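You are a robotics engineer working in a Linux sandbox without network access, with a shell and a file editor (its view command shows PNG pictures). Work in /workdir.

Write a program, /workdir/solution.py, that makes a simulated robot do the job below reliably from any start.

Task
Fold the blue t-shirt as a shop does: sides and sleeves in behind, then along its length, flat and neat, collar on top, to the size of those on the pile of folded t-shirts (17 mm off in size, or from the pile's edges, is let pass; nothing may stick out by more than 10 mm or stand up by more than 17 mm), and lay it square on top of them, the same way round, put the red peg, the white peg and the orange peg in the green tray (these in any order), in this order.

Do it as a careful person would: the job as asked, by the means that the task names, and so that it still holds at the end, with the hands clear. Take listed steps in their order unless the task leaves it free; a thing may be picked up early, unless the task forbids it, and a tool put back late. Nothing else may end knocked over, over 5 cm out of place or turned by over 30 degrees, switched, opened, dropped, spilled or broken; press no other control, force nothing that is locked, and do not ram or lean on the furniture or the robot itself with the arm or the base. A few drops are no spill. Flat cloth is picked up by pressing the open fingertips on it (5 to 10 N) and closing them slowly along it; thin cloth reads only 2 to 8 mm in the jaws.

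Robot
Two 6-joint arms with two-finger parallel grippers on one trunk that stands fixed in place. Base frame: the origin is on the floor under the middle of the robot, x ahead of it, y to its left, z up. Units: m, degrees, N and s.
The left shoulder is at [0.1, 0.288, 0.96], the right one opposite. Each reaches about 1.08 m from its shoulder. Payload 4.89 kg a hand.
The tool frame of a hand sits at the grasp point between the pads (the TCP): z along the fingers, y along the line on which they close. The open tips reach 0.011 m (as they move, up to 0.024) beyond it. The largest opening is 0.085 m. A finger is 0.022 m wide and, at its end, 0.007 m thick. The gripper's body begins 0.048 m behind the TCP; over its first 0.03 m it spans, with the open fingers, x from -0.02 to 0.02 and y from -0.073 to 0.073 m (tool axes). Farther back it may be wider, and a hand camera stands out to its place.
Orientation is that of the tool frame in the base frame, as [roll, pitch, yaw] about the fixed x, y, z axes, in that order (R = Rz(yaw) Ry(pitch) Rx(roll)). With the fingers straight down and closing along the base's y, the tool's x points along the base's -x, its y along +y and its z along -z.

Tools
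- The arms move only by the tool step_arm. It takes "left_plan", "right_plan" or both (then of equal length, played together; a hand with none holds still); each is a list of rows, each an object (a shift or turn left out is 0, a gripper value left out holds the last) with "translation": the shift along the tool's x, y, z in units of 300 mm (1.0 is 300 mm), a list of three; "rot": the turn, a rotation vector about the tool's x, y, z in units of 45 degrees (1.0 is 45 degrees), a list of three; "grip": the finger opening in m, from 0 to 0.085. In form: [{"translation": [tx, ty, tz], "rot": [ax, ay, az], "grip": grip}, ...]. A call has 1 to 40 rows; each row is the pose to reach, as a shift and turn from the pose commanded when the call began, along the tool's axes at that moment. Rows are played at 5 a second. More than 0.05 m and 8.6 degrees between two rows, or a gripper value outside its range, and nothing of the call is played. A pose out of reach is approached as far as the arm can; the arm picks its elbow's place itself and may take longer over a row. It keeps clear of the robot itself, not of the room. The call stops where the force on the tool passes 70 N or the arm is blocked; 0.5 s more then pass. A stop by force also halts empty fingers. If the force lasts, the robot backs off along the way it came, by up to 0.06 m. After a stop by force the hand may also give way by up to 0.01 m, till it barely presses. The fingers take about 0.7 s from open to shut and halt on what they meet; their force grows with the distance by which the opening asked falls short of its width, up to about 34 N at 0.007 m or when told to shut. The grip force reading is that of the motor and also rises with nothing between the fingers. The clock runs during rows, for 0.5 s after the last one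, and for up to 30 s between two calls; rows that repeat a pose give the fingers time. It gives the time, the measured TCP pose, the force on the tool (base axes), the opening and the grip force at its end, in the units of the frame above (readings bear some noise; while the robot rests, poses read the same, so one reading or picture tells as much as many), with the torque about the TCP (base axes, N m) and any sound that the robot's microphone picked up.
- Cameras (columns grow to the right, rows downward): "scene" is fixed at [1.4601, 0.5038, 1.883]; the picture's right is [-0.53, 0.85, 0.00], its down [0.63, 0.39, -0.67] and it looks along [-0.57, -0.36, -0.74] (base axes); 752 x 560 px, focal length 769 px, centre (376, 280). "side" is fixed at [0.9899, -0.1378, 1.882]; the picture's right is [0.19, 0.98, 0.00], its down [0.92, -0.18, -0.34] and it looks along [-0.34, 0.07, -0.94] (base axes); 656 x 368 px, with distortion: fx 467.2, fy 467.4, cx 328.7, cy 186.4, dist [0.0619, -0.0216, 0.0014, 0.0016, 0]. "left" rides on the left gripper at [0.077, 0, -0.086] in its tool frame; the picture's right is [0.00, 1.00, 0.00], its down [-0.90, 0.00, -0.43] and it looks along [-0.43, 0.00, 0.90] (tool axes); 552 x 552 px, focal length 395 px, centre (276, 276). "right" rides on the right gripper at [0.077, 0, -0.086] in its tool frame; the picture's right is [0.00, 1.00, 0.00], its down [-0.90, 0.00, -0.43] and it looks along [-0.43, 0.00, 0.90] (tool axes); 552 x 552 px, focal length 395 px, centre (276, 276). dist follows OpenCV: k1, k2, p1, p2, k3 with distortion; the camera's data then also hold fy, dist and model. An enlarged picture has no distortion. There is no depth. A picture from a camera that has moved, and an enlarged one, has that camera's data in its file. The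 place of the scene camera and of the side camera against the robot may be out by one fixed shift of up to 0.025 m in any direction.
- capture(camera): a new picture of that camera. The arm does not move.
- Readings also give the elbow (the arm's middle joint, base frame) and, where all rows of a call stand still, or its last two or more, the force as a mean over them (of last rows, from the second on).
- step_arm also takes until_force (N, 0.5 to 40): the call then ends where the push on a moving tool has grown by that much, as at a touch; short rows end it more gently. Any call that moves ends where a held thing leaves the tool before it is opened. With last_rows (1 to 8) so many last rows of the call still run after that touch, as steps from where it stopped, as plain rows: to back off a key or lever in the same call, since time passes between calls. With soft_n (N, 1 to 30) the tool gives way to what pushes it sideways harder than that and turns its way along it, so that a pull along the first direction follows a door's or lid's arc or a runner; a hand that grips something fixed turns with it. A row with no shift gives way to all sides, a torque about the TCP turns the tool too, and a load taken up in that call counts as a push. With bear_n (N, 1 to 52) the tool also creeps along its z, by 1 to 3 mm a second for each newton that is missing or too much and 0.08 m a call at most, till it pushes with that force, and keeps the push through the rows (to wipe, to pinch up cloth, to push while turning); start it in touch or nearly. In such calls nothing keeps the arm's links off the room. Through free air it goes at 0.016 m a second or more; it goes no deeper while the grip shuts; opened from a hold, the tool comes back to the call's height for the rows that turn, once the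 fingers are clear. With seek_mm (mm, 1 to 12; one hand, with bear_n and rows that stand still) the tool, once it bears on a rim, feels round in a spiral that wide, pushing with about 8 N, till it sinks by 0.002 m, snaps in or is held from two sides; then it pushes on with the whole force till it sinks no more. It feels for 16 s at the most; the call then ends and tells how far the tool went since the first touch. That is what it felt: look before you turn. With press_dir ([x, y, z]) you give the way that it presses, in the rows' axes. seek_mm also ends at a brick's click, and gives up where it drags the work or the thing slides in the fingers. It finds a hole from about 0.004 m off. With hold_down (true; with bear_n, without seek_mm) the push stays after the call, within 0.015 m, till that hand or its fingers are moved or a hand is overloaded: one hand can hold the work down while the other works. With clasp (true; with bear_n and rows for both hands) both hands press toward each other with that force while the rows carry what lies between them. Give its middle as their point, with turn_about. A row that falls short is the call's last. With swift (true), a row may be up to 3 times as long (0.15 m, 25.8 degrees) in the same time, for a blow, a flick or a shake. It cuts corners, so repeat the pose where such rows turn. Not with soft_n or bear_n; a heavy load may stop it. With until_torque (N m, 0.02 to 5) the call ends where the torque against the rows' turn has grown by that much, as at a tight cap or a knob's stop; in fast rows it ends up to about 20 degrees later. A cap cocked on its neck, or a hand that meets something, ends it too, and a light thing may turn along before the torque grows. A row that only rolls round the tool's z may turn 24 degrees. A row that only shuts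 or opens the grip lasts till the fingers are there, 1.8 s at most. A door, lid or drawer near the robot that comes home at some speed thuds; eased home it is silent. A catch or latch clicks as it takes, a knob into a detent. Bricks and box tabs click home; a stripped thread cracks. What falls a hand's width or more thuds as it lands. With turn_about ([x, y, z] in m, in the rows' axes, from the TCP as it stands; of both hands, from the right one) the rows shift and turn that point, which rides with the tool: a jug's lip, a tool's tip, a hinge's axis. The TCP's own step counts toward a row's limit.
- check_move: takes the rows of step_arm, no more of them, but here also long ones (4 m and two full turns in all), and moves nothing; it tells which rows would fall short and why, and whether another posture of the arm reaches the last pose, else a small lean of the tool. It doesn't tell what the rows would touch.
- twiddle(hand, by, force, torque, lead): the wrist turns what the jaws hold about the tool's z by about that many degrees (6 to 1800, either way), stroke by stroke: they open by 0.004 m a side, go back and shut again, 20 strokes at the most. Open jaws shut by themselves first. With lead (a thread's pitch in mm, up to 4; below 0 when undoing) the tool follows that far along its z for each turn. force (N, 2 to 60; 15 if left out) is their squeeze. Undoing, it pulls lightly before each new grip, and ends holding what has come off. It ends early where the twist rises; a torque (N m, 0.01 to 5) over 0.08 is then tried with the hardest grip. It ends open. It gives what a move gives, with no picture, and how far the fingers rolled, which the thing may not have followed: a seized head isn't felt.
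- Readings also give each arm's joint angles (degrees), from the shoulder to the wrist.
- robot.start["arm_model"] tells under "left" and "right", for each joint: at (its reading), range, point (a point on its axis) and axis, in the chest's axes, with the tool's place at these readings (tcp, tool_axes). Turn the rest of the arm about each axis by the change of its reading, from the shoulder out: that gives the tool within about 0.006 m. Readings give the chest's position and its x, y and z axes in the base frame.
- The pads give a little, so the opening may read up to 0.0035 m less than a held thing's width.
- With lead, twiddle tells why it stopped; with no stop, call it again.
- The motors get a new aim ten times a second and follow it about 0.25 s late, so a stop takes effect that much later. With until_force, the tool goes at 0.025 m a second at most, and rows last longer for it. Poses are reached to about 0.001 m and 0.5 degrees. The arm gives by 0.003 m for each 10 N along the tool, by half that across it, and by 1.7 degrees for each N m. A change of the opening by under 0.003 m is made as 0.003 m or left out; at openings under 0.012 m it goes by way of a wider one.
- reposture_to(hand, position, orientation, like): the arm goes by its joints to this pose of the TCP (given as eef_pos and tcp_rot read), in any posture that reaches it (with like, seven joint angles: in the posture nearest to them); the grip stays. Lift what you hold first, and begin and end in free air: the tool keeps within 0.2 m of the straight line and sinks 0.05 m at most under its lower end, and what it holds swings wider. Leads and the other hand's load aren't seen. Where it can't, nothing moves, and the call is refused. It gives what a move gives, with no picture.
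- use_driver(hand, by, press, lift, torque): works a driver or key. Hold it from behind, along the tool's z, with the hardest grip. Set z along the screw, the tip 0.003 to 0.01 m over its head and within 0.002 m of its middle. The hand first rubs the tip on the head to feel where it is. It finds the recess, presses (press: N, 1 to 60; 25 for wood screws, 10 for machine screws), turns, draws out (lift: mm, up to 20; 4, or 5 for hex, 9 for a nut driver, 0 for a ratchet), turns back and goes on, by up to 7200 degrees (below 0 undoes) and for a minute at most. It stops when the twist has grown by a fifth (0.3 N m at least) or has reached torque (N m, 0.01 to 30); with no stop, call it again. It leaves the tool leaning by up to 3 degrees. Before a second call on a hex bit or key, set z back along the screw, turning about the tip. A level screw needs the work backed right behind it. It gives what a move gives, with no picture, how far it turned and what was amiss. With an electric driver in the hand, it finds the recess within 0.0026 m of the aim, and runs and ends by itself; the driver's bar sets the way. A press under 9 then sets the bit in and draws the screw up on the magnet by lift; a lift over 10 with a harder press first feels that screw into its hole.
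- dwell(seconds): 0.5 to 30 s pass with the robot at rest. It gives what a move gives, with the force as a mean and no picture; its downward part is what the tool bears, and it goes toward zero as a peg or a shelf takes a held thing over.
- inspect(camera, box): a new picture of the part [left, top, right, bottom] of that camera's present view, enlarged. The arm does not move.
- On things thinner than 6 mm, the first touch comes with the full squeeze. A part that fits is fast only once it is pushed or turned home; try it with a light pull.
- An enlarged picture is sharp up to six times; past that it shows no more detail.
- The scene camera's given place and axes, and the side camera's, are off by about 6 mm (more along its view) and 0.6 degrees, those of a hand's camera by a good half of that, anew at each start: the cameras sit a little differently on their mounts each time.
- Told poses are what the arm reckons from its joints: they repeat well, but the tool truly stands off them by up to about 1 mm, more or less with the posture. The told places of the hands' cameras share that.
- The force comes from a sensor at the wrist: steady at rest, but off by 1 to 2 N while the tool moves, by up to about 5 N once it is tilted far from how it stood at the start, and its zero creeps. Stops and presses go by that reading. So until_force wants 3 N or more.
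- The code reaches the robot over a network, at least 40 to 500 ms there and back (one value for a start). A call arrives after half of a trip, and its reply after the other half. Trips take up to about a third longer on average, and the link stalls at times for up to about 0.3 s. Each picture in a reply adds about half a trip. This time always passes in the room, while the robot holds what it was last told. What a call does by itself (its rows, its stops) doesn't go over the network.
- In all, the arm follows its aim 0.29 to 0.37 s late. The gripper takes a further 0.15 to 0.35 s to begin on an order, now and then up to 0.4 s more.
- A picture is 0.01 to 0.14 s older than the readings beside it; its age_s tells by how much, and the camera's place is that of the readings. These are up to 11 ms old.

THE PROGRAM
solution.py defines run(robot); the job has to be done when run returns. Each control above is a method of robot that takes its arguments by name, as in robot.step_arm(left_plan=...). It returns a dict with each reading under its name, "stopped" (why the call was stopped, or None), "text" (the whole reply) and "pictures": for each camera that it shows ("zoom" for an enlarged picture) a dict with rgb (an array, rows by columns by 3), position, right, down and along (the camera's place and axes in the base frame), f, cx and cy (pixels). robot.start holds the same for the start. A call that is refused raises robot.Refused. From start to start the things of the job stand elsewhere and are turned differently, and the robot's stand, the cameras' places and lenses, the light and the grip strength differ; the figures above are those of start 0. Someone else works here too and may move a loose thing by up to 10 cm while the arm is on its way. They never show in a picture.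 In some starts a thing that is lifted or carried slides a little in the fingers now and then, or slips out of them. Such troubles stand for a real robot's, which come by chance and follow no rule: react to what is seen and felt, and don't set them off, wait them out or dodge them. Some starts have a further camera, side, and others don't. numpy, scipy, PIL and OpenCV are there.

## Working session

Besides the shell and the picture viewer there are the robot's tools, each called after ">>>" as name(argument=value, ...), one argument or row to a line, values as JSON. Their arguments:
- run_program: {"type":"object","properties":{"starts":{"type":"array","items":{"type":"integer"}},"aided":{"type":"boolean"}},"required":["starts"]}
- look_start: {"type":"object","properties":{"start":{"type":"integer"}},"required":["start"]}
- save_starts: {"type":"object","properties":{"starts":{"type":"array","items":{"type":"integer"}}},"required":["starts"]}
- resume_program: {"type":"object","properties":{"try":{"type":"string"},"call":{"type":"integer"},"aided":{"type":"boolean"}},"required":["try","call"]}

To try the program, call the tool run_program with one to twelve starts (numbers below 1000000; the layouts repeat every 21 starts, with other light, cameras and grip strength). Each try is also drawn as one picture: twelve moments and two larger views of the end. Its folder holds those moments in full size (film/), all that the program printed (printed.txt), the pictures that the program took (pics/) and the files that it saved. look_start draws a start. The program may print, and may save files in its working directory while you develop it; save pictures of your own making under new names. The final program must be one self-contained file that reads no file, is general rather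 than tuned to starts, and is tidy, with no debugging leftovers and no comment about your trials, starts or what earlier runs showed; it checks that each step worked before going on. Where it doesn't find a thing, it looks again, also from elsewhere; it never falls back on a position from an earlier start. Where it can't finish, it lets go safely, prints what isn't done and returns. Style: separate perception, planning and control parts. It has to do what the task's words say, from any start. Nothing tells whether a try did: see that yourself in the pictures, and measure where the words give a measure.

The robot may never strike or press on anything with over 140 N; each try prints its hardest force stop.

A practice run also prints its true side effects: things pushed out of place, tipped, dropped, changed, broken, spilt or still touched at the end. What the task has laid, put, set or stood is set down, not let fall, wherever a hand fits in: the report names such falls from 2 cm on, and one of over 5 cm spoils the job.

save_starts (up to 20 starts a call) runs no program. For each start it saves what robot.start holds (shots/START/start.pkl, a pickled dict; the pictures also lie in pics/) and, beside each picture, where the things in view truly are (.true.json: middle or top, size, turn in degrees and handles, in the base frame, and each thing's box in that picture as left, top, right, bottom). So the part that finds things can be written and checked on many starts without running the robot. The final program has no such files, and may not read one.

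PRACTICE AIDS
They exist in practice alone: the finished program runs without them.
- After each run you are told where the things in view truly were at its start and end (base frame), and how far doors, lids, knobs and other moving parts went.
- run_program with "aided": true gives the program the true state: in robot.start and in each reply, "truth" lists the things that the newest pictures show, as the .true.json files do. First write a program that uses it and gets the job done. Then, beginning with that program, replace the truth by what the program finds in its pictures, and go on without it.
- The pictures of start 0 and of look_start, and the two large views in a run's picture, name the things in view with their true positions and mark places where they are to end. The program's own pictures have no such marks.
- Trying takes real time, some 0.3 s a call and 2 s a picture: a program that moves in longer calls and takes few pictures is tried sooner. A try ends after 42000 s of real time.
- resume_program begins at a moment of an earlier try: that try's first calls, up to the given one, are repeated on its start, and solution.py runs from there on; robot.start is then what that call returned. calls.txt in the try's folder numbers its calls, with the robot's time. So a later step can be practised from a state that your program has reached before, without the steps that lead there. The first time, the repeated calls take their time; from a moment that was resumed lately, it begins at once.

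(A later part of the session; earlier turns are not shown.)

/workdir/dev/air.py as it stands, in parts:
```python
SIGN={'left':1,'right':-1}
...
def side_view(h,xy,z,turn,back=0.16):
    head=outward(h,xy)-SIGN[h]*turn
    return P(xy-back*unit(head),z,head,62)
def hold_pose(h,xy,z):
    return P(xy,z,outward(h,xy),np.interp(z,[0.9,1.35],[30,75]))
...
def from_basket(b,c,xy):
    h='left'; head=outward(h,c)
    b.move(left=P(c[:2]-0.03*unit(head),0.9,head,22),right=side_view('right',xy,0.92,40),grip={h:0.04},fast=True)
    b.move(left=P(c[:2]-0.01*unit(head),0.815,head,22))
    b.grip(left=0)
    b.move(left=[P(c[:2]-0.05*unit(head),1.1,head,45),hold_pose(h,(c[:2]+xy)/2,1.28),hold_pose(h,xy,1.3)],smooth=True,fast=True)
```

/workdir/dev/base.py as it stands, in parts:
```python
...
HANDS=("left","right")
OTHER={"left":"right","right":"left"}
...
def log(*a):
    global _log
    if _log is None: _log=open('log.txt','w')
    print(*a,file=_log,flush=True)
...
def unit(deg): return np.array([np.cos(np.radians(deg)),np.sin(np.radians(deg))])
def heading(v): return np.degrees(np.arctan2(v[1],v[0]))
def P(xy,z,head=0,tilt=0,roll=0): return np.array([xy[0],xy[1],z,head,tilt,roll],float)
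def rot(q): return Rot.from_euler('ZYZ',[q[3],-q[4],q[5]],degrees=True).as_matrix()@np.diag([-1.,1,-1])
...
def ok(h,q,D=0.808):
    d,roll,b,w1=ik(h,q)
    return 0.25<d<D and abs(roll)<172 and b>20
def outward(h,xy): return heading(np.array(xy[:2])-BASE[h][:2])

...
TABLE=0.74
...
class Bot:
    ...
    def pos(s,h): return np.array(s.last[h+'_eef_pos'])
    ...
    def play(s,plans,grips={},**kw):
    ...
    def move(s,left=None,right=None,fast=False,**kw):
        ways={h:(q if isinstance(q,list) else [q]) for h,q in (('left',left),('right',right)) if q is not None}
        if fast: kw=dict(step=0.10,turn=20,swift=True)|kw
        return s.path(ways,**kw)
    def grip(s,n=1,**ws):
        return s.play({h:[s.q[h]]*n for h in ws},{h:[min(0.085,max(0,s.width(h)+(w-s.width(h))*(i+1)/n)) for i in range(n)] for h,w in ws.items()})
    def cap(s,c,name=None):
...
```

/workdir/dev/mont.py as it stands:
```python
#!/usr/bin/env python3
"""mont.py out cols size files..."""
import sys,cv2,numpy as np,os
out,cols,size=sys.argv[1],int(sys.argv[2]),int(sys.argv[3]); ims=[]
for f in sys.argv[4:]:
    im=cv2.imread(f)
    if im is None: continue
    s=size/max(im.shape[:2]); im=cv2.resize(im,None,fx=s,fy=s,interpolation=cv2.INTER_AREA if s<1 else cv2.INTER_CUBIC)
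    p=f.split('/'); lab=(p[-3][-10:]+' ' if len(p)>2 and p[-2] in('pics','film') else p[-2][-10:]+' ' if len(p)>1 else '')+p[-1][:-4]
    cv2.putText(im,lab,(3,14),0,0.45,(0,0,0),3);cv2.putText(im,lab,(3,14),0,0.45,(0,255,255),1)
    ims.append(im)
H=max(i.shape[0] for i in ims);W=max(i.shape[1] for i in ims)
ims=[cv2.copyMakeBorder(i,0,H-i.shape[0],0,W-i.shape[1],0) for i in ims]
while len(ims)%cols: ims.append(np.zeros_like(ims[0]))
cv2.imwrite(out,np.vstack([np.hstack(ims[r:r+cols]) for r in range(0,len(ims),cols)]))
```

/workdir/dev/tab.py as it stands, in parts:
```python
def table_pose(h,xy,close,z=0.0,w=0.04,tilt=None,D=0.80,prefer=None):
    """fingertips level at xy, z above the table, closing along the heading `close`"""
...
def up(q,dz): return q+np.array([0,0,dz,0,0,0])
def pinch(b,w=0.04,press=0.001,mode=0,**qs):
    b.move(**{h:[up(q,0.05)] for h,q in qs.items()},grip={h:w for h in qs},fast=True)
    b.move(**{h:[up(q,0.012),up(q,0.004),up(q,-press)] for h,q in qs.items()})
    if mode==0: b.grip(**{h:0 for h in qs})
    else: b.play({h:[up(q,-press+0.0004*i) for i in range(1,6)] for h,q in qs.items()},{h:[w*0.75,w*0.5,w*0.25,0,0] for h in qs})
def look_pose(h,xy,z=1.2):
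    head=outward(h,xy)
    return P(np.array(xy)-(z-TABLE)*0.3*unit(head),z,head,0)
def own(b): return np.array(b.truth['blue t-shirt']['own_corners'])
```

View /workdir/tmp/a.png

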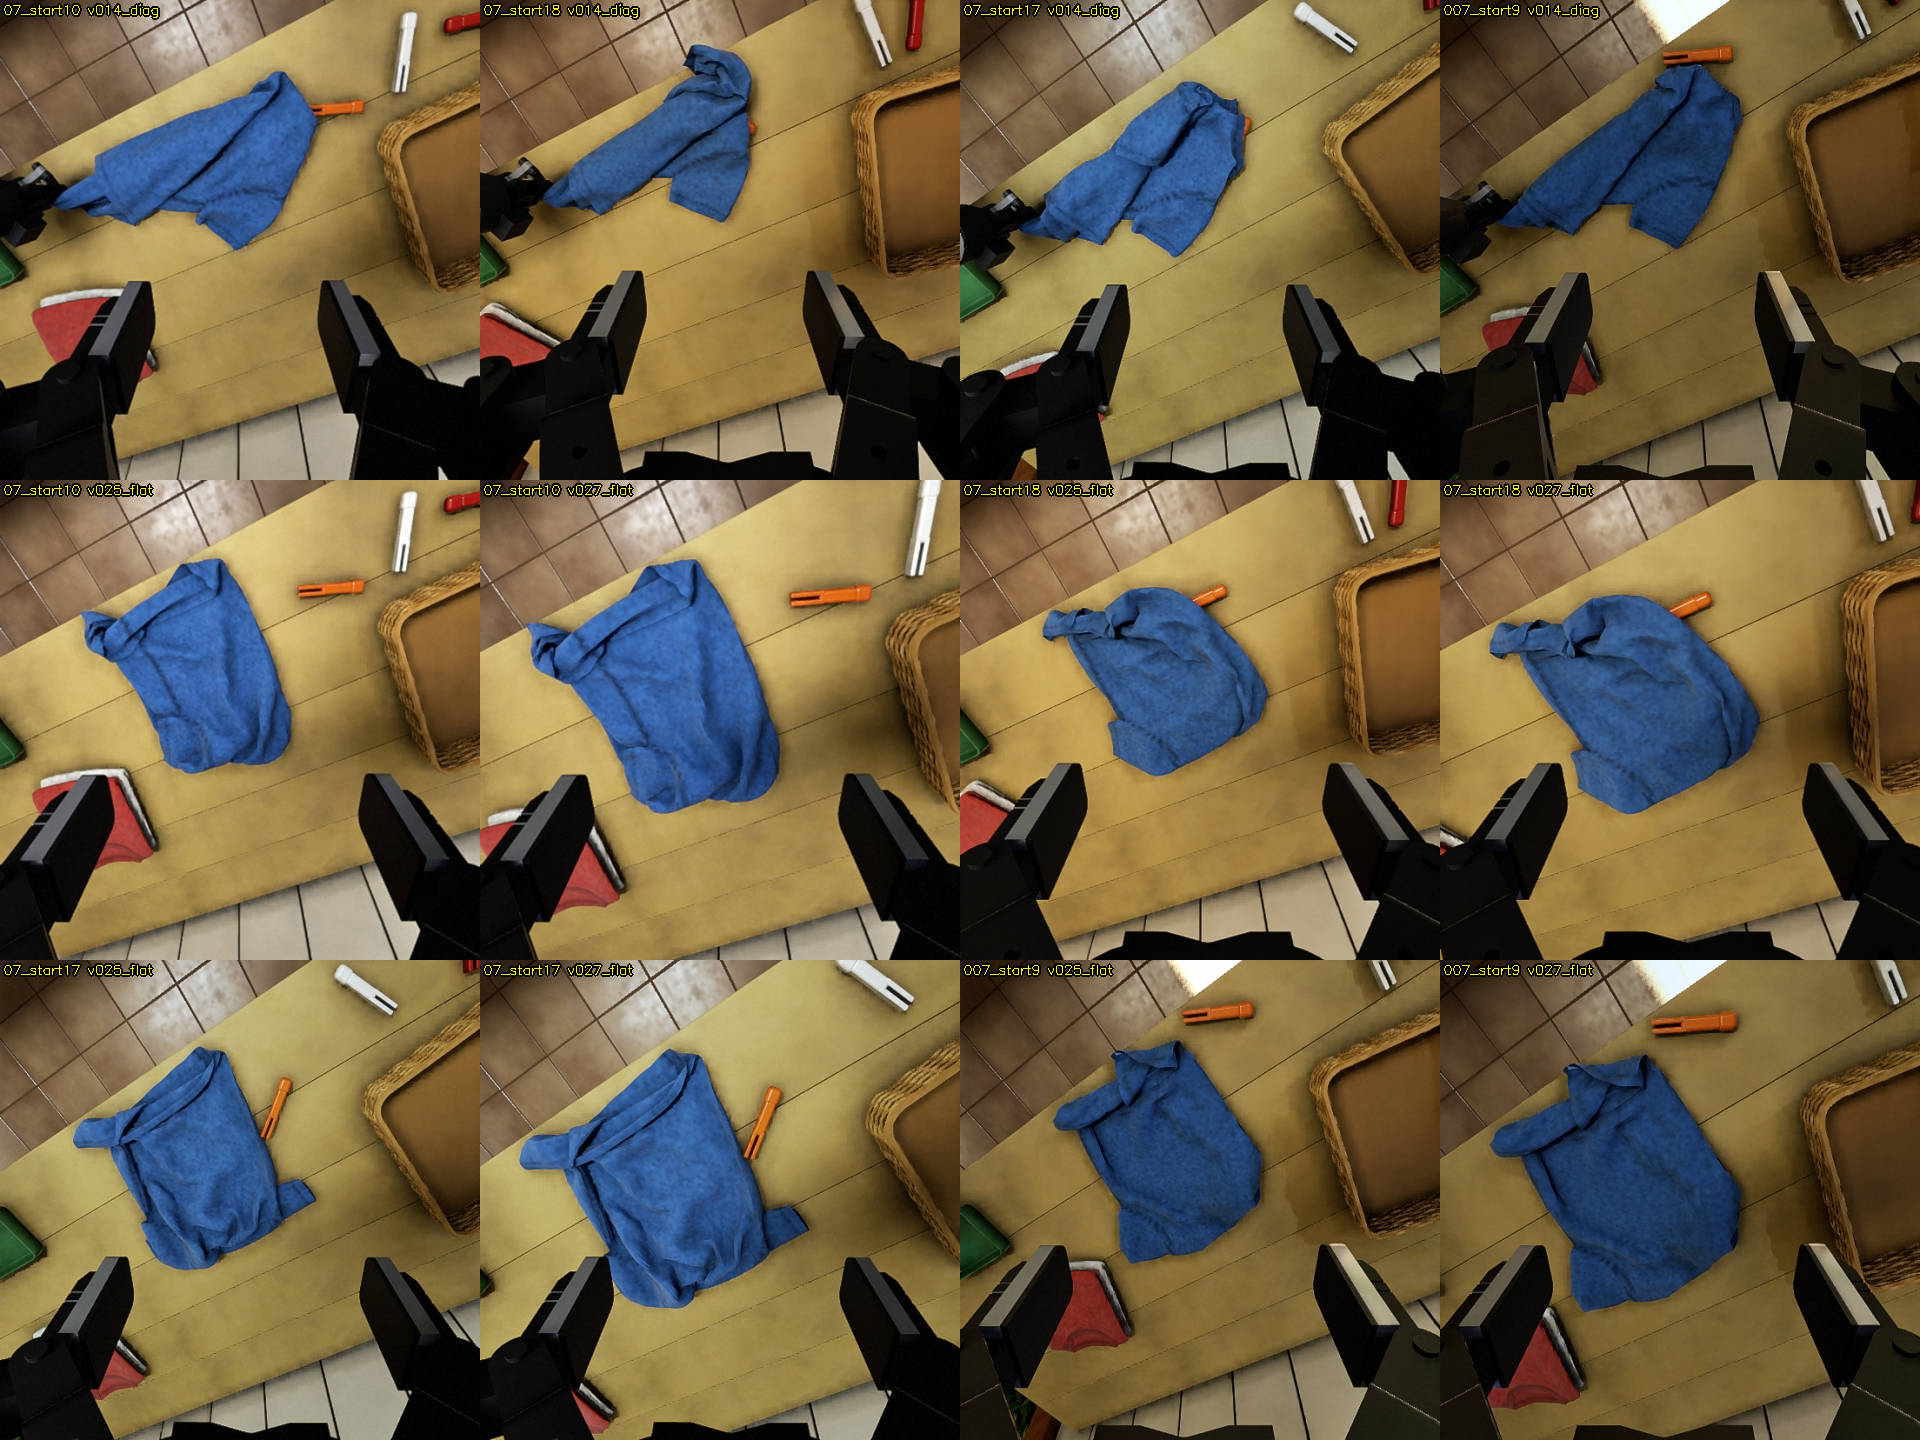

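```bash
cd /workdir/dev; python3 - <<'EOF'
import json
pegs={}
for i in range(20):
    for t in json.load(open(f'/workdir/shots/{i}/pics/000_scene.true.json'))['things']:
        if t['name']=='red peg': pegs[i]=t['centre'][:2]
open('lay.py','w').write('PEGS='+repr(pegs)+'''
def layout(b):
    c=np.array(b.truth['red peg']['centre'][:2]); k=min(PEGS,key=lambda i:np.linalg.norm(c-PEGS[i]))
    return k if np.linalg.norm(c-PEGS[k])<0.004 else 20
''')
EOF
cat >> tab.py <<'EOF'
def both(x,yc,z,tilt,half): return {h:P([x,yc+SIGN[h]*half],z,outward(h,[x,yc+SIGN[h]*half]),tilt) for h in HANDS}
def seq(*ps): return {h:[p[h] for p in ps] for h in HANDS}
def span(b): return np.linalg.norm(b.q['left'][:3]-b.q['right'][:3])
def stretch(b,most=0.25):
    b.move(**{h:b.q[h]+[0,SIGN[h]*most/2,0,0,0,0] for h in HANDS},step=0.005,until_force=3)
    log('stretched to',span(b))
    return span(b)
def shake(b,n=2,ax=0.05,az=0.04):
    b.play({h:[b.q[h]+np.array([ax*np.sin(k*np.pi/2),0,az*(-1)**k*(k%2==1),0,0,0]) for k in range(1,4*n+1)] for h in HANDS},swift=True)
def lay(b,yc,W,drop,edge,far=0.9):
    zt=TABLE+drop
    b.move(**seq(both(far,yc,zt+0.03,50,W/2),both(far-0.01,yc,zt-0.04,45,W/2),both(0.6*far+0.4*edge,yc,TABLE+0.45*drop,32,W/2),both(edge+0.08,yc,0.795,20,W/2),both(edge+0.03,yc,0.772,15,W/2)),smooth=True,fast=True,step=0.08)
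def park(h,yc): return P([0.52,yc+SIGN[h]*0.36],1.0,outward(h,[0.52,yc+SIGN[h]*0.36]))
def air_true(b,g,X):
    head=b.q[g][3]; q=P(X,X[2]+0.018,head,62); pre=q.copy(); pre[:2]-=0.07*unit(head)
    b.move(**{g:[pre,q]},grip={g:0.085}); b.grip(**{g:0})
def release_look(b,h,yc,name,also=False):
    o=OTHER[h]
    b.grip(**({h:0.04,o:0.04} if also else {h:0.04}))
    ways={h:[up(b.q[h],0.08),look_pose(h,[0.8,yc])]}
    if also: ways[o]=[up(b.q[o],0.08),park(o,yc)]
    b.move(**ways,grip={h:0.085},fast=True)
    return b.cap(h,name)
EOF
cat > e5.py <<'EOF'
def run(robot):
    b=Bot(robot)
    c=np.array(b.truth['blue t-shirt']['centre']); tx,ty=b.truth['peg dish']['top'][:2]
    V={10:3,18:1,17:2,9:3,2:1,3:2,0:3,11:1}[layout(b)]; log('variant',V)
    edge=tx-0.1; yc=ty+0.35
    xy=np.array([edge+0.17,yc])
    def centre(): return np.array(b.truth['blue t-shirt']['centre'])
    def pinch_true(h,X):
        d=centre()[:2]-X[:2]; d/=np.linalg.norm(d)
        pinch(b,**{h:table_pose(h,X[:2]+0.018*d,heading(d)+90)})
    def diag(hold,name):
        g=OTHER[hold]
        b.move(**{g:side_view(g,xy,0.93,0)},fast=True,hold=3)
        b.cap(g); o=own(b); i=int(np.argmin(o[:2,2])); X=o[i]; L=np.linalg.norm(b.pos(hold)-X)-0.02
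        air_true(b,g,X)
        e=both(0.86,yc,1.15,50,L/2); s=SIGN[hold]
        b.move(**{hold:[hold_pose(hold,xy+[0.03,s*0.13],b.q[hold][2]-0.04),e[hold]],g:[hold_pose(g,xy+[0.03,-s*0.13],1.0),e[g]]},smooth=True,fast=True,step=0.08)
        b.cap('scene',name+'_str')
        lay(b,yc,L,0.27,edge)
    def spread(name,W0,drop):
        b.move(**{h:[up(b.q[h],0.12)+[0.05,0,0,0,0,0],both(0.82,yc,1.22,55,W0/2)[h]] for h in HANDS},smooth=True,fast=True,step=0.08)
        W=stretch(b); b.cap('scene',name+'_hang')
        shake(b); b.cap('scene',name+'_shaken')
        lay(b,yc,W-0.005,drop,edge)
        release_look(b,'left',yc,name+'_flat',True)
    from_basket(b,c,xy)
    diag('left','d1')
    if V==1:
        release_look(b,'left',yc,'d1'); o=own(b); pinch_true('left',o[2+np.argmax(o[2:,0])])
        spread('side',0.26,0.40)
    if V==2:
        release_look(b,'right',yc,'d1'); o=own(b); pinch_true('right',o[2+np.argmax(o[2:,0])])
        spread('top',0.2,0.40)
    if V==3:
        release_look(b,'left',yc,'d1',True); o=own(b); j=2+np.argmax(o[2:,0]); pinch_true('left',o[j])
        b.move(left=[up(b.q['left'],0.2),hold_pose('left',xy,1.36)],right=[b.q['right'],side_view('right',xy,0.93,20)],smooth=True,fast=True,grip={'right':0.085})
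        diag('left','d2')
        release_look(b,'right',yc,'d2'); o=own(b); pinch_true('right',o[5-j])
        spread('sleeves',0.34,0.40)
EOF
cat base.py lay.py air.py tab.py e5.py > ../solution.py
```

```text
(no output)
```

>>> run_program(
  starts=[10,18,17,9,2,3,0],
  aided=true,
)

```text
start 10: the program ran to its end; ended at 80 s after 40 calls; force stops 0; side effects: none; picture: runs/008_start10/film.png
truly, at the start (base frame, m): blue t-shirt middle [0.903, 0.449, 0.775], its own corners (two of the hem, then the upper outer ends) [[0.952, 0.431, 0.747], [0.886, 0.434, 0.747], [0.818, 0.426, 0.747], [0.967, 0.489, 0.747]], the middle of its top edge [0.848, 0.462, 0.768], 20% lying open; red peg middle [0.681, 0.488, 0.748], turned 77.0 degrees; peg dish top [0.68, -0.39, 0.744], turned -90.0 degrees; white peg middle [0.679, 0.384, 0.748], turned -22.0 degrees; orange peg middle [0.715, 0.27, 0.748], turned -90.0 degrees
truly, at the end (base frame, m): blue t-shirt middle [0.695, -0.052, 0.746], its own corners (two of the hem, then the upper outer ends) [[0.879, 0.123, 0.743], [0.905, -0.175, 0.758], [0.629, -0.29, 0.766], [0.629, 0.176, 0.754]], the middle of its top edge [0.691, -0.057, 0.746], 69% lying open; red peg middle [0.681, 0.488, 0.748], turned 77.0 degrees; peg dish top [0.68, -0.39, 0.744], turned -90.0 degrees; white peg middle [0.679, 0.384, 0.748], turned -22.0 degrees; orange peg middle [0.715, 0.27, 0.748], turned -90.0 degrees; green tray middle [0.68, -0.39, 0.757], turned -90.0 degrees

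start 18: the program ran to its end; ended at 59 s after 26 calls; force stops 0; side effects: none; picture: runs/008_start18/film.png
truly, at the start (base frame, m): blue t-shirt middle [0.876, 0.43, 0.775], its own corners (two of the hem, then the upper outer ends) [[0.921, 0.403, 0.747], [0.857, 0.418, 0.747], [0.789, 0.422, 0.747], [0.947, 0.458, 0.747]], the middle of its top edge [0.824, 0.453, 0.768], 20% lying open; red peg middle [0.645, 0.436, 0.748], turned 163.0 degrees; peg dish top [0.68, -0.39, 0.744], turned -90.0 degrees; white peg middle [0.645, 0.377, 0.748], turned 8.0 degrees; orange peg middle [0.683, 0.153, 0.748], turned -135.0 degrees; wicker basket middle [0.877, 0.425, 0.775], turned -9.0 degrees
truly, at the end (base frame, m): blue t-shirt middle [0.706, -0.035, 0.749], its own corners (two of the hem, then the upper outer ends) [[0.673, -0.15, 0.76], [0.654, -0.216, 0.742], [0.898, -0.116, 0.741], [0.623, 0.118, 0.775]], the middle of its top edge [0.805, 0.107, 0.742], 63% lying open; red peg middle [0.645, 0.436, 0.748], turned 163.0 degrees; peg dish top [0.68, -0.39, 0.744], turned -90.0 degrees; white peg middle [0.645, 0.377, 0.748], turned 8.0 degrees; orange peg middle [0.671, 0.187, 0.748], turned -161.0 degrees; green tray middle [0.68, -0.39, 0.757], turned -90.0 degrees

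start 17: the program ran to its end; ended at 61 s after 26 calls; force stops 0; side effects: none; picture: runs/008_start17/film.png
truly, at the start (base frame, m): blue t-shirt middle [0.897, 0.342, 0.775], its own corners (two of the hem, then the upper outer ends) [[0.948, 0.329, 0.747], [0.882, 0.324, 0.747], [0.816, 0.309, 0.747], [0.956, 0.389, 0.747]], the middle of its top edge [0.841, 0.348, 0.768], 20% lying open; red peg middle [0.654, 0.402, 0.748], turned -11.0 degrees; peg dish top [0.68, -0.49, 0.744], turned -90.0 degrees; white peg middle [0.65, 0.263, 0.748], turned 30.0 degrees; orange peg middle [0.73, 0.083, 0.748], turned -49.0 degrees
truly, at the end (base frame, m): blue t-shirt middle [0.683, -0.116, 0.752], its own corners (two of the hem, then the upper outer ends) [[0.849, -0.209, 0.743], [0.818, -0.079, 0.743], [0.702, -0.004, 0.765], [0.599, -0.3, 0.764]], the middle of its top edge [0.651, -0.071, 0.774], 48% lying open; red peg middle [0.654, 0.402, 0.748], turned -11.0 degrees; peg dish top [0.68, -0.49, 0.744], turned -90.0 degrees; white peg middle [0.65, 0.263, 0.748], turned 30.0 degrees; orange peg middle [0.73, 0.083, 0.748], turned -49.0 degrees; green tray middle [0.68, -0.49, 0.757], turned -90.0 degrees

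start 9: the program ran to its end; ended at 87 s after 40 calls; force stops 0; side effects: none; picture: runs/008_start9/film.png
truly, at the start (base frame, m): blue t-shirt middle [0.905, 0.298, 0.775], its own corners (two of the hem, then the upper outer ends) [[0.95, 0.272, 0.747], [0.885, 0.285, 0.747], [0.817, 0.288, 0.747], [0.974, 0.327, 0.747]], the middle of its top edge [0.852, 0.319, 0.768], 20% lying open; red peg middle [0.675, 0.413, 0.748], turned -71.0 degrees; peg dish top [0.68, -0.49, 0.744], turned -90.0 degrees; white peg middle [0.664, 0.321, 0.748], turned 6.0 degrees; orange peg middle [0.662, 0.113, 0.748], turned -89.0 degrees; wicker basket middle [0.905, 0.292, 0.775], turned -7.0 degrees
truly, at the end (base frame, m): blue t-shirt middle [0.683, -0.139, 0.746], its own corners (two of the hem, then the upper outer ends) [[0.869, 0.028, 0.747], [0.863, -0.279, 0.753], [0.6, -0.384, 0.754], [0.618, 0.082, 0.765]], the middle of its top edge [0.673, -0.14, 0.746], 70% lying open; red peg middle [0.675, 0.413, 0.748], turned -71.0 degrees; peg dish top [0.68, -0.49, 0.744], turned -90.0 degrees; white peg middle [0.664, 0.321, 0.748], turned 6.0 degrees; orange peg middle [0.625, 0.136, 0.748], turned -154.0 degrees; green tray middle [0.68, -0.49, 0.757], turned -90.0 degrees

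start 2: the program ran to its end; ended at 65 s after 26 calls; force stops 0; side effects: none; picture: runs/008_start2/film.png
truly, at the start (base frame, m): blue t-shirt middle [0.957, 0.379, 0.775], its own corners (two of the hem, then the upper outer ends) [[0.998, 0.346, 0.747], [0.936, 0.37, 0.747], [0.87, 0.384, 0.747], [1.031, 0.396, 0.747]], the middle of its top edge [0.909, 0.409, 0.768], 20% lying open; red peg middle [0.734, 0.434, 0.748], turned -92.0 degrees; peg dish top [0.73, -0.44, 0.744], turned -90.0 degrees; white peg middle [0.712, 0.353, 0.748], turned -2.0 degrees; orange peg middle [0.691, 0.177, 0.748], turned -88.0 degrees
truly, at the end (base frame, m): blue t-shirt middle [0.724, -0.073, 0.753], its own corners (two of the hem, then the upper outer ends) [[0.694, -0.223, 0.747], [0.69, -0.231, 0.742], [0.89, -0.155, 0.741], [0.67, 0.069, 0.768]], the middle of its top edge [0.818, 0.034, 0.75], 45% lying open; red peg middle [0.734, 0.434, 0.748], turned -92.0 degrees; peg dish top [0.73, -0.44, 0.744], turned -90.0 degrees; white peg middle [0.712, 0.353, 0.748], turned -2.0 degrees; orange peg middle [0.691, 0.177, 0.748], turned -88.0 degrees; green tray middle [0.73, -0.44, 0.757], turned -90.0 degrees

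start 3: the program ran to its end; ended at 59 s after 26 calls; force stops 0; side effects: child tee on the floor; picture: runs/008_start3/film.png
truly, at the start (base frame, m): blue t-shirt middle [0.968, 0.371, 0.775], its own corners (two of the hem, then the upper outer ends) [[1.013, 0.345, 0.747], [0.949, 0.359, 0.747], [0.88, 0.361, 0.747], [1.037, 0.401, 0.747]], the middle of its top edge [0.915, 0.392, 0.768], 20% lying open; red peg middle [0.719, 0.449, 0.748], turned -3.0 degrees; peg dish top [0.73, -0.44, 0.744], turned -90.0 degrees; white peg middle [0.699, 0.401, 0.748], turned 3.0 degrees; orange peg middle [0.743, 0.192, 0.748], turned -125.0 degrees
truly, at the end (base frame, m): blue t-shirt middle [0.612, -0.053, 0.021], its own corners (two of the hem, then the upper outer ends) [[0.59, -0.056, 0.053], [0.539, 0.087, 0.028], [0.704, 0.065, 0.01], [0.693, -0.184, 0.003]], the middle of its top edge [0.637, -0.095, 0.002], 27% lying open; red peg middle [0.719, 0.449, 0.748], turned -3.0 degrees; peg dish top [0.73, -0.44, 0.744], turned -90.0 degrees; white peg middle [0.699, 0.401, 0.748], turned 3.0 degrees; orange peg middle [0.743, 0.192, 0.748], turned -125.0 degrees; green tray middle [0.73, -0.44, 0.757], turned -90.0 degrees

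start 0: the program ran to its end; ended at 93 s after 40 calls; force stops 0; side effects: none; picture: runs/008_start0/film.png
truly, at the start (base frame, m): blue t-shirt middle [0.955, 0.29, 0.775], its own corners (two of the hem, then the upper outer ends) [[1.0, 0.264, 0.747], [0.935, 0.277, 0.747], [0.867, 0.279, 0.747], [1.024, 0.32, 0.747]], the middle of its top edge [0.902, 0.311, 0.768], 20% lying open; red peg middle [0.733, 0.391, 0.748], turned -5.0 degrees; peg dish top [0.73, -0.54, 0.744], turned -90.0 degrees; white peg middle [0.71, 0.256, 0.748], turned -8.0 degrees; orange peg middle [0.808, 0.061, 0.748], turned 2.0 degrees
truly, at the end (base frame, m): blue t-shirt middle [0.725, -0.22, 0.746], its own corners (two of the hem, then the upper outer ends) [[0.908, -0.07, 0.742], [0.905, -0.381, 0.745], [0.677, -0.435, 0.743], [0.666, 0.019, 0.757]], the middle of its top edge [0.742, -0.208, 0.746], 66% lying open; red peg middle [0.733, 0.391, 0.748], turned -5.0 degrees; peg dish top [0.73, -0.54, 0.744], turned -90.0 degrees; white peg middle [0.71, 0.256, 0.748], turned -8.0 degrees; orange peg middle [0.808, 0.061, 0.748], turned 2.0 degrees; green tray middle [0.73, -0.54, 0.757], turned -90.0 degrees
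```

```bash
cd /workdir; dev/mont.py tmp/a.png 5 380 runs/008_start{10,9,0}/v*_{d1,d2,hang,shaken,flat}.png runs/008_start{18,2,17,3}/v*_{d1,flat}.png; grep -h 'variant\|^stretched\|!!' runs/008_*/log.txt | cut -c1-150
```

```text
variant 3
  !! unreachable left [4] [  0.694  -0.102   1.2   -39.5     0.      0.   ] [ 0.858  9.393 90.   ]
stretched to 0.43830274924987633
  !! unreachable left [4] [  0.694  -0.102   1.2   -39.5     0.      0.   ] [ 0.858  9.393 90.   ]
variant 3
  !! unreachable right [3] [  0.938  -0.117   0.891 -25.717   1.52    0.   ] [ 0.832 36.665 89.092]
  !! unreachable right [0, 1, 2] [  0.927  -0.122   0.858 -26.887   0.      0.   ] [ 0.819 37.473 90.   ]
stretched to 0.46638319009158125
  !! unreachable right [0, 4] [  0.976  -0.151   0.819 -26.887   0.      0.   ] [ 0.851 35.2   90.   ]
variant 2
stretched to 0.3009002160185333
  !! unreachable left [4] [  0.69   -0.057   1.2   -37.117   0.      0.   ] [ 0.832  9.766 90.   ]
variant 1
stretched to 0.3368022713700132
variant 1
  !! unreachable left [3] [ 0.857 -0.047  0.886  4.376  0.734  0.   ] [  0.828 -26.517  89.672]
stretched to 0.34951968471031786
  !! unreachable left [0, 4] [0.899 0.001 0.826 4.376 0.734 0.   ] [  0.832 -22.755  89.716]
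variant 2
stretched to 0.28070103312955585
variant 3
  !! unreachable left [4] [  0.69   -0.057   1.2   -37.117   0.      0.   ] [ 0.832  9.766 90.   ]
stretched to 0.4563826245596999
  !! unreachable left [4] [  0.69   -0.057   1.2   -37.117   0.      0.   ] [ 0.832  9.766 90.   ]
```

View /workdir/tmp/a.png

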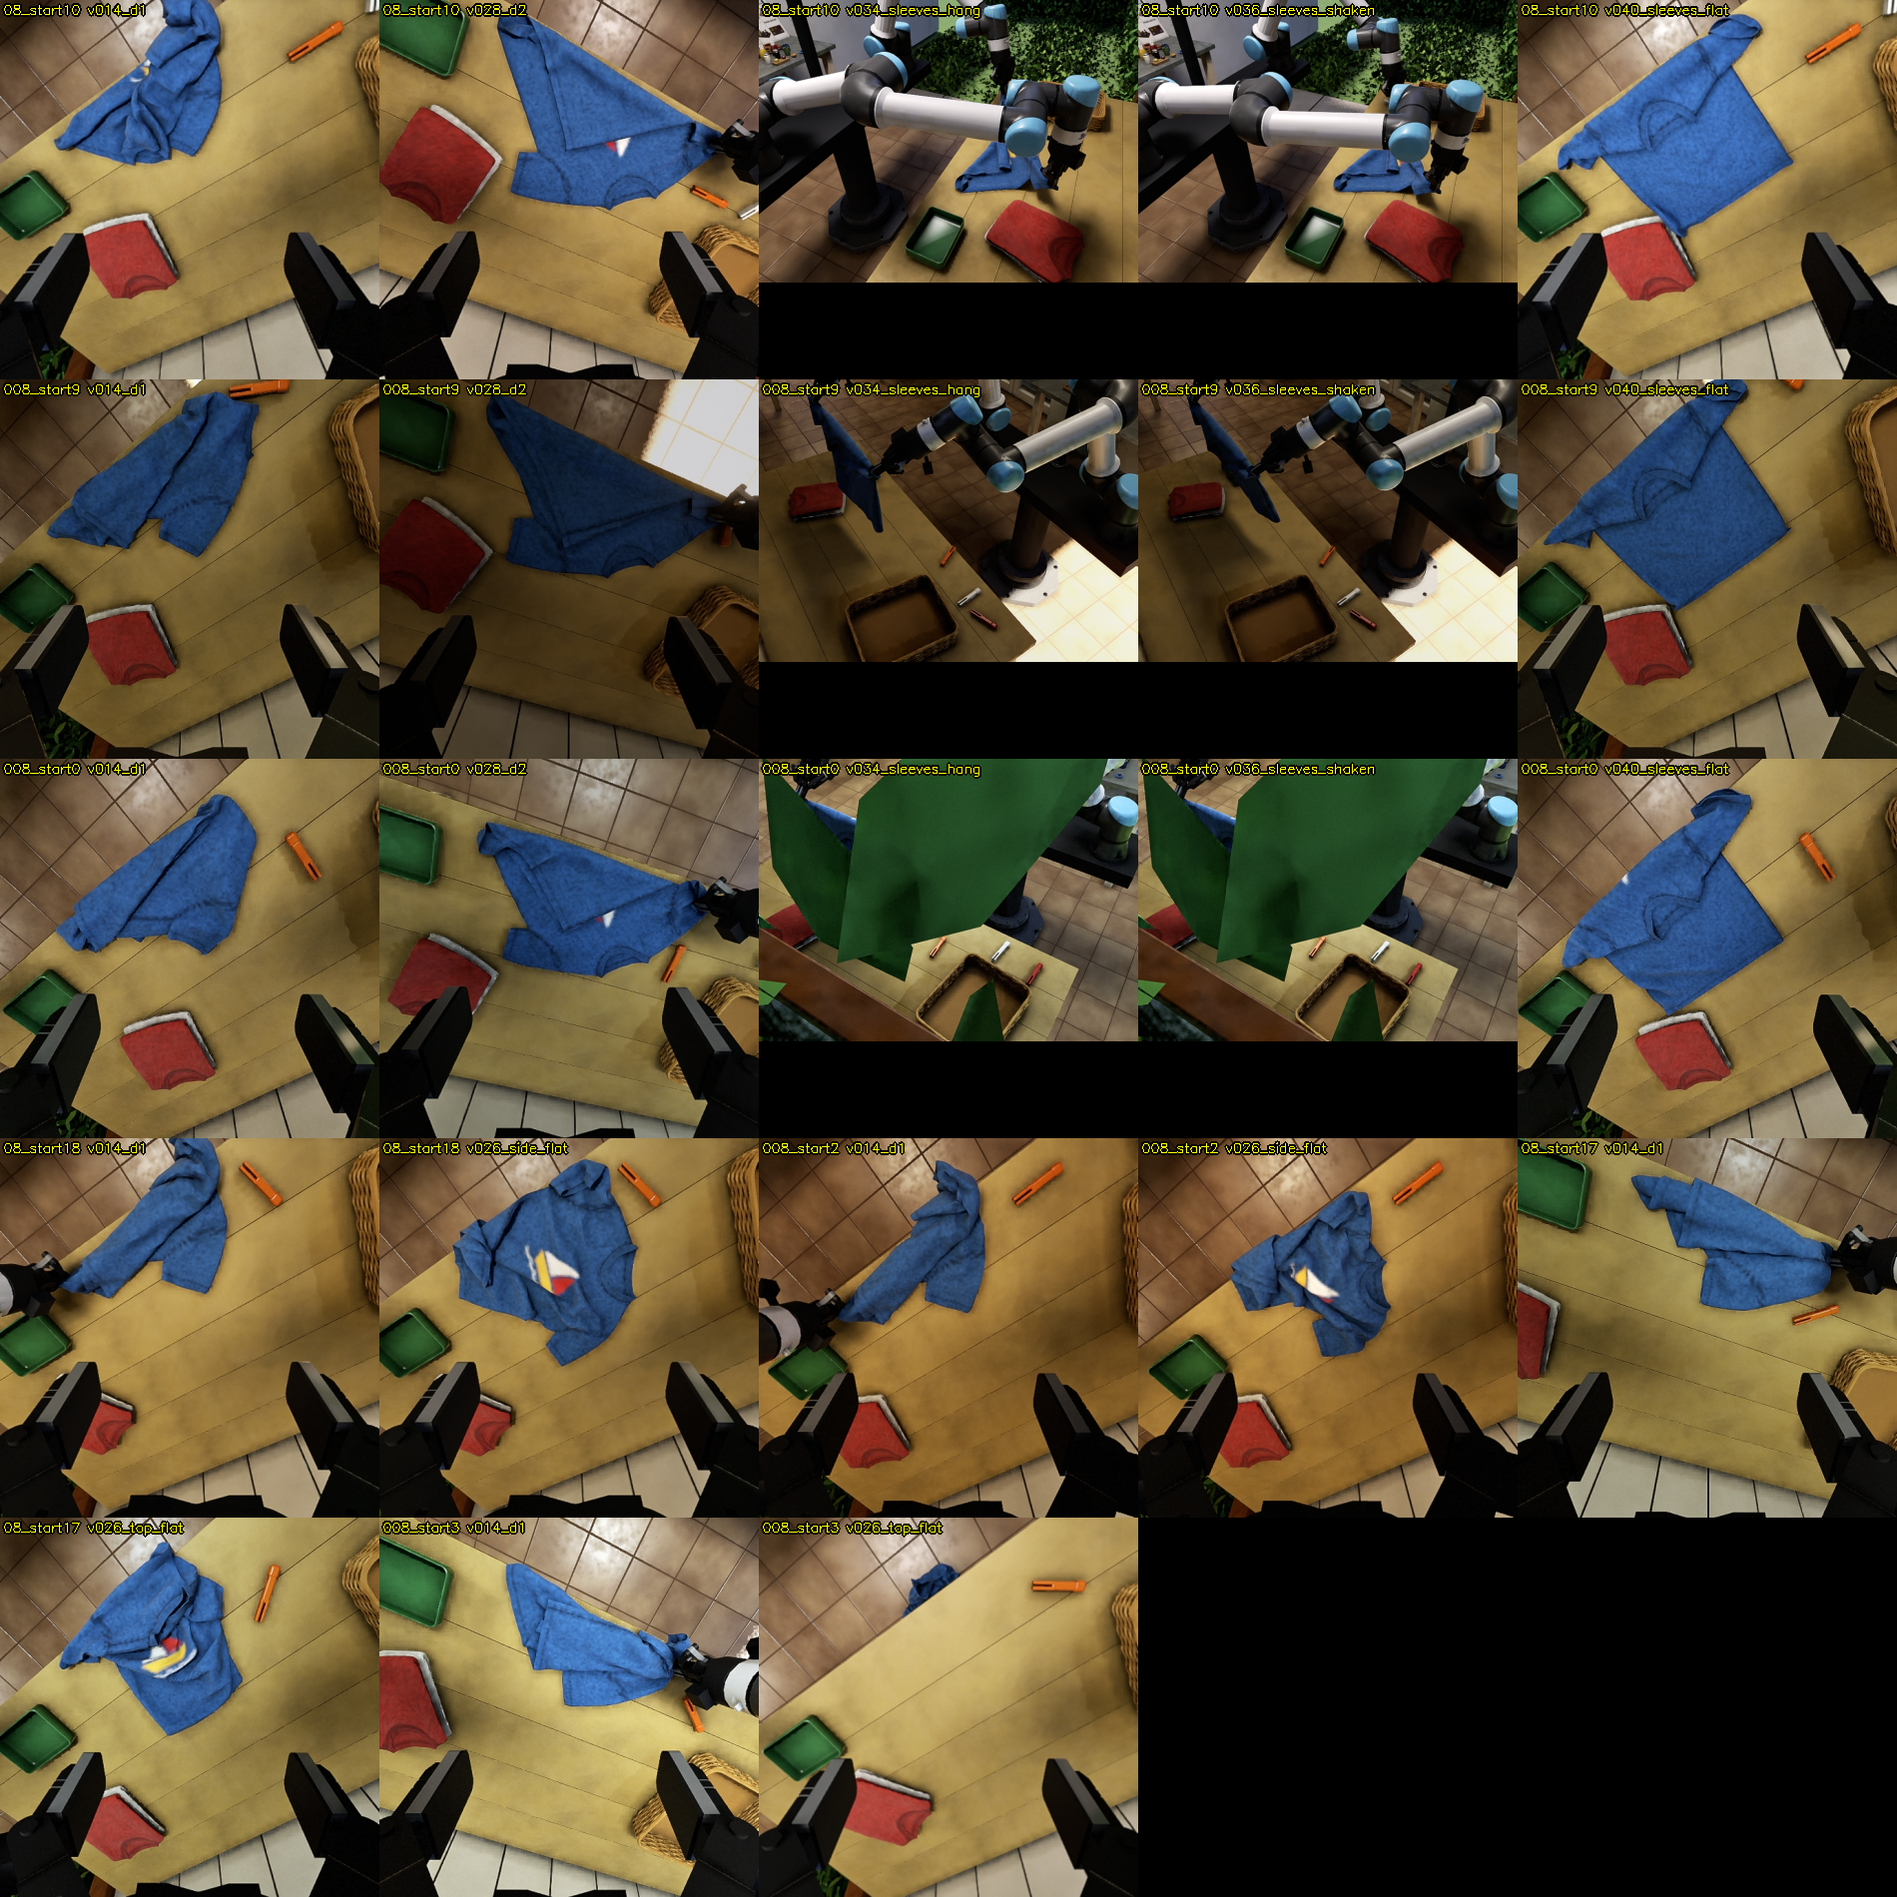

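```bash
cd /workdir/dev
python3 - <<'EOF'
s=open('tab.py').read()
i=s.index("def look_pose"); j=s.index("def own(")
s=s[:i]+'''def look_pose(h,xy,dist=0.56):
    head=outward(h,xy)
    for t in range(-8,50,3):
        a=np.radians(t+25.5-7); c=np.r_[np.array(xy)-dist*np.sin(a)*unit(head),TABLE+dist*np.cos(a)]
        q=P(c,c[2],head,t); q[:3]-=rot(q)@[0.077,0,-0.086]
        if ok(h,q,0.79): return q
    return q
'''+s[j:]
s=s.replace("b.move(**{h:[up(q,0.05)] for h,q in qs.items()},grip","b.move(**{h:[np.r_[(b.q[h][:3]+up(q,0.05)[:3])/2,q[3:5]*[0.5,1]+b.q[h][3:5]*[0.5,0],(q[5]+b.q[h][5])/2],up(q,0.05)] for h,q in qs.items()},grip")
open('tab.py','w').write(s)
EOF
cat > e6.py <<'EOF'
def run(robot):
    b=Bot(robot); edge=0.58; yc=-0.10
    b.cap('left'); o=own(b)
    pinch(b,w=0.03,left=table_pose('left',o[0,:2]+[-0.015,-0.02],90,w=0.03),right=table_pose('right',o[1,:2]+[-0.015,0.02],90,w=0.03))
    b.move(**{h:[both(0.84,yc,0.9,35,0.115)[h],both(0.8,yc,1.2,55,0.115)[h]] for h in HANDS},smooth=True,fast=True,step=0.08)
    W=stretch(b); b.cap('scene','hang')
    shake(b); b.cap('scene','shaken')
    lay(b,yc,W-0.005,0.38,edge+0.02)
    release_look(b,'left',yc,'flat',True)
    b.move(left=look_pose('left',[0.8,yc],0.5)); b.cap('left','flat')
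EOF
cat base.py lay.py air.py tab.py e6.py > ../solution.py; tail -3 ../runs/008_start9/calls.txt
```

```text
38 84.5 s step_arm
39 86.8 s step_arm
40 86.9 s capture
```

>>> resume_program(
  try="008_start9",
  call=39,
  aided=true,
)

```text
start 9: the program ran to its end; ended at 115 s after 15 calls; force stops 0; side effects: none; picture: runs/009_start9/film.png
truly, at the start (base frame, m): blue t-shirt middle [0.905, 0.298, 0.775], its own corners (two of the hem, then the upper outer ends) [[0.95, 0.272, 0.747], [0.885, 0.285, 0.747], [0.817, 0.288, 0.747], [0.974, 0.327, 0.747]], the middle of its top edge [0.852, 0.319, 0.768], 20% lying open; red peg middle [0.675, 0.413, 0.748], turned -71.0 degrees; peg dish top [0.68, -0.49, 0.744], turned -90.0 degrees; white peg middle [0.664, 0.321, 0.748], turned 6.0 degrees; orange peg middle [0.662, 0.113, 0.748], turned -89.0 degrees; wicker basket middle [0.905, 0.292, 0.775], turned -7.0 degrees
truly, at the end (base frame, m): blue t-shirt middle [0.785, -0.107, 0.747], its own corners (two of the hem, then the upper outer ends) [[0.66, 0.042, 0.761], [0.658, -0.239, 0.756], [0.914, -0.244, 0.765], [0.918, 0.065, 0.742]], the middle of its top edge [0.834, -0.123, 0.742], 65% lying open; red peg middle [0.675, 0.413, 0.748], turned -71.0 degrees; peg dish top [0.68, -0.49, 0.744], turned -90.0 degrees; white peg middle [0.664, 0.321, 0.748], turned 6.0 degrees; orange peg middle [0.625, 0.136, 0.748], turned -154.0 degrees; green tray middle [0.68, -0.49, 0.757], turned -90.0 degrees
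```

```bash
cd /workdir; d=$(ls -d runs/0* | tail -1); echo $d; dev/mont.py tmp/a.png 3 600 $d/v*_{hang,shaken}.png $(ls $d/v*flat.png | tail -1); sed 's/top.*//' $d/log.txt | cut -c1-170; tail -2 $d/calls.txt
```

```text
runs/009_start9
   #1 TRUTH left None own [[0.869, 0.028, 0.747], [0.863, -0.279, 0.753], [0.6, -0.384, 0.754], [0.618, 0.082, 0.765]] neck [0.673, -0.14, 0.746] open 0.7 
  #2 t=90.0(+3.2,6r) real 3(+2) l [0.854 0.006 0.814] [-0.  0.  0.] err 2.2 0.6 F [-0.2 -0.4 -0.4] w 0.0304 gf 0.0  
  #2 t=90.0(+3.2,6r) real 3(+2) r [ 0.849 -0.262  0.814] [0. 0. 0.] err 3.1 0.5 F [ 0.6 -0.3 -0.3] w 0.0304 gf 0.0  
  #3 t=91.3(+1.3,3r) real 10(+7) l [0.854 0.006 0.766] [-0.  0.  0.] err 4.5 0.7 F [-1.5  0.1  6.4] w 0.0308 gf 0.8  
  #3 t=91.3(+1.3,3r) real 10(+7) r [ 0.849 -0.262  0.766] [0. 0. 0.] err 4.5 0.5 F [-0.3 -0.9  6.2] w 0.0304 gf 0.1  
  #4 t=97.0(+5.7,1r) real 76(+66) l [0.854 0.005 0.767] [-0.  0.  0.] err 5.9 0.6 F [ 0.7 -1.2  8.3] w 0.0046 gf 7.8  
  #4 t=97.0(+5.7,1r) real 76(+66) r [ 0.849 -0.261  0.767] [0. 0. 0.] err 4.7 0.5 F [0.8 1.5 7.4] w 0.0042 gf 27.7  
  #5 t=100.8(+3.8,11r) real 118(+41) l [0.801 0.015 1.199] [-29.  55.   0.] err 1.2 0.5 F [-2.2 -0.1 -0.6] w 0.0046 gf 7.4  
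  #5 t=100.8(+3.8,11r) real 118(+41) r [ 0.802 -0.216  1.2  ] [15. 55.  0.] err 1.9 0.4 F [-2.9  2.2  3.1] w 0.0042 gf 27.5  
  #6 t=103.0(+2.2,25r) real 138(+21) l [0.8   0.044 1.199] [-29.  55.   0.] err 96.4 0.6 F [-2.2 -1.9 -0.3] w 0.0046 gf 7.8 s
  #6 t=103.0(+2.2,25r) real 138(+21) r [ 0.801 -0.244  1.2  ] [15. 55.  0.] err 95.6 0.3 F [-4.1  3.9  3.9] w 0.0042 gf 28.3 s
stretched to 0.2880021701307128
   #7 TRUTH scene hang own [[0.83, 0.033, 1.206], [0.831, -0.24, 1.198], [0.86, -0.251, 0.869], [0.817, 0.052, 0.845]] neck [0.806, -0.124, 0.802] open 0.15 
  #8 t=105.5(+2.5,8r) real 166(+26) l [0.799 0.043 1.2  ] [-29.  55.   0.] err 1.7 0.1 F [-2.2 -2.2 -0.7] w 0.0046 gf 7.5  
  #8 t=105.5(+2.5,8r) real 166(+26) r [ 0.8   -0.245  1.2  ] [15. 55.  0.] err 1.4 0.3 F [-4.8  3.9  2.6] w 0.0042 gf 28.1  
   #9 TRUTH scene shaken own [[0.831, 0.033, 1.205], [0.831, -0.24, 1.199], [0.815, -0.249, 0.863], [0.763, 0.036, 0.845]] neck [0.754, -0.125, 0.806] open 0.23 
  #10 t=109.3(+3.8,13r) real 210(+41) l [0.63  0.041 0.772] [-34.  15.   0.] err 0.4 0.5 F [ 0.  -3.7  2.2] w 0.0046 gf 7.8  
  #10 t=109.3(+3.8,13r) real 210(+41) r [ 0.63  -0.24   0.772] [17. 15.  0.] err 1.1 0.5 F [1.6 4.5 4.1] w 0.0042 gf 27.8  
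  #11 t=111.3(+2.0,1r) real 227(+17) l [0.63  0.041 0.772] [-34.  15.   0.] err 0.6 0.4 F [-0.6 -0.5  0.4] w 0.0403 gf 0.0  
  #11 t=111.3(+2.0,1r) real 227(+17) r [ 0.63  -0.24   0.772] [17. 15.  0.] err 1.1 0.6 F [-0.5  0.   1.3] w 0.0399 gf 0.1  
  #12 t=113.3(+2.0,5r) real 235(+8) l [ 0.693 -0.025  1.177] [-35.   4.   0.] err 1.3 0.3 F [-0.3  0.1  0.1] w 0.0851 gf 0.0  
  #12 t=113.3(+2.0,5r) real 235(+8) r [ 0.52  -0.459  0.999] [-5.  0.  0.] err 1.0 0.4 F [ 0.5 -0.4 -0.6] w 0.0399 gf 0.0  
   #13 TRUTH left flat own [[0.66, 0.042, 0.761], [0.658, -0.239, 0.756], [0.914, -0.244, 0.765], [0.918, 0.065, 0.742]] neck [0.834, -0.123, 0.742] open 0.65 
  #14 t=114.6(+1.3,2r) real 236(+1) l [ 0.712 -0.039  1.121] [-35.   4.   0.] err 1.3 0.3 F [-0.2 -0.4  0.2] w 0.0851 gf 0.1  
   #15 TRUTH left flat own [[0.66, 0.042, 0.761], [0.658, -0.239, 0.756], [0.914, -0.244, 0.765], [0.918, 0.065, 0.742]] neck [0.834, -0.123, 0.742] open 0.65 
53 114.6 s step_arm
54 114.7 s capture
```

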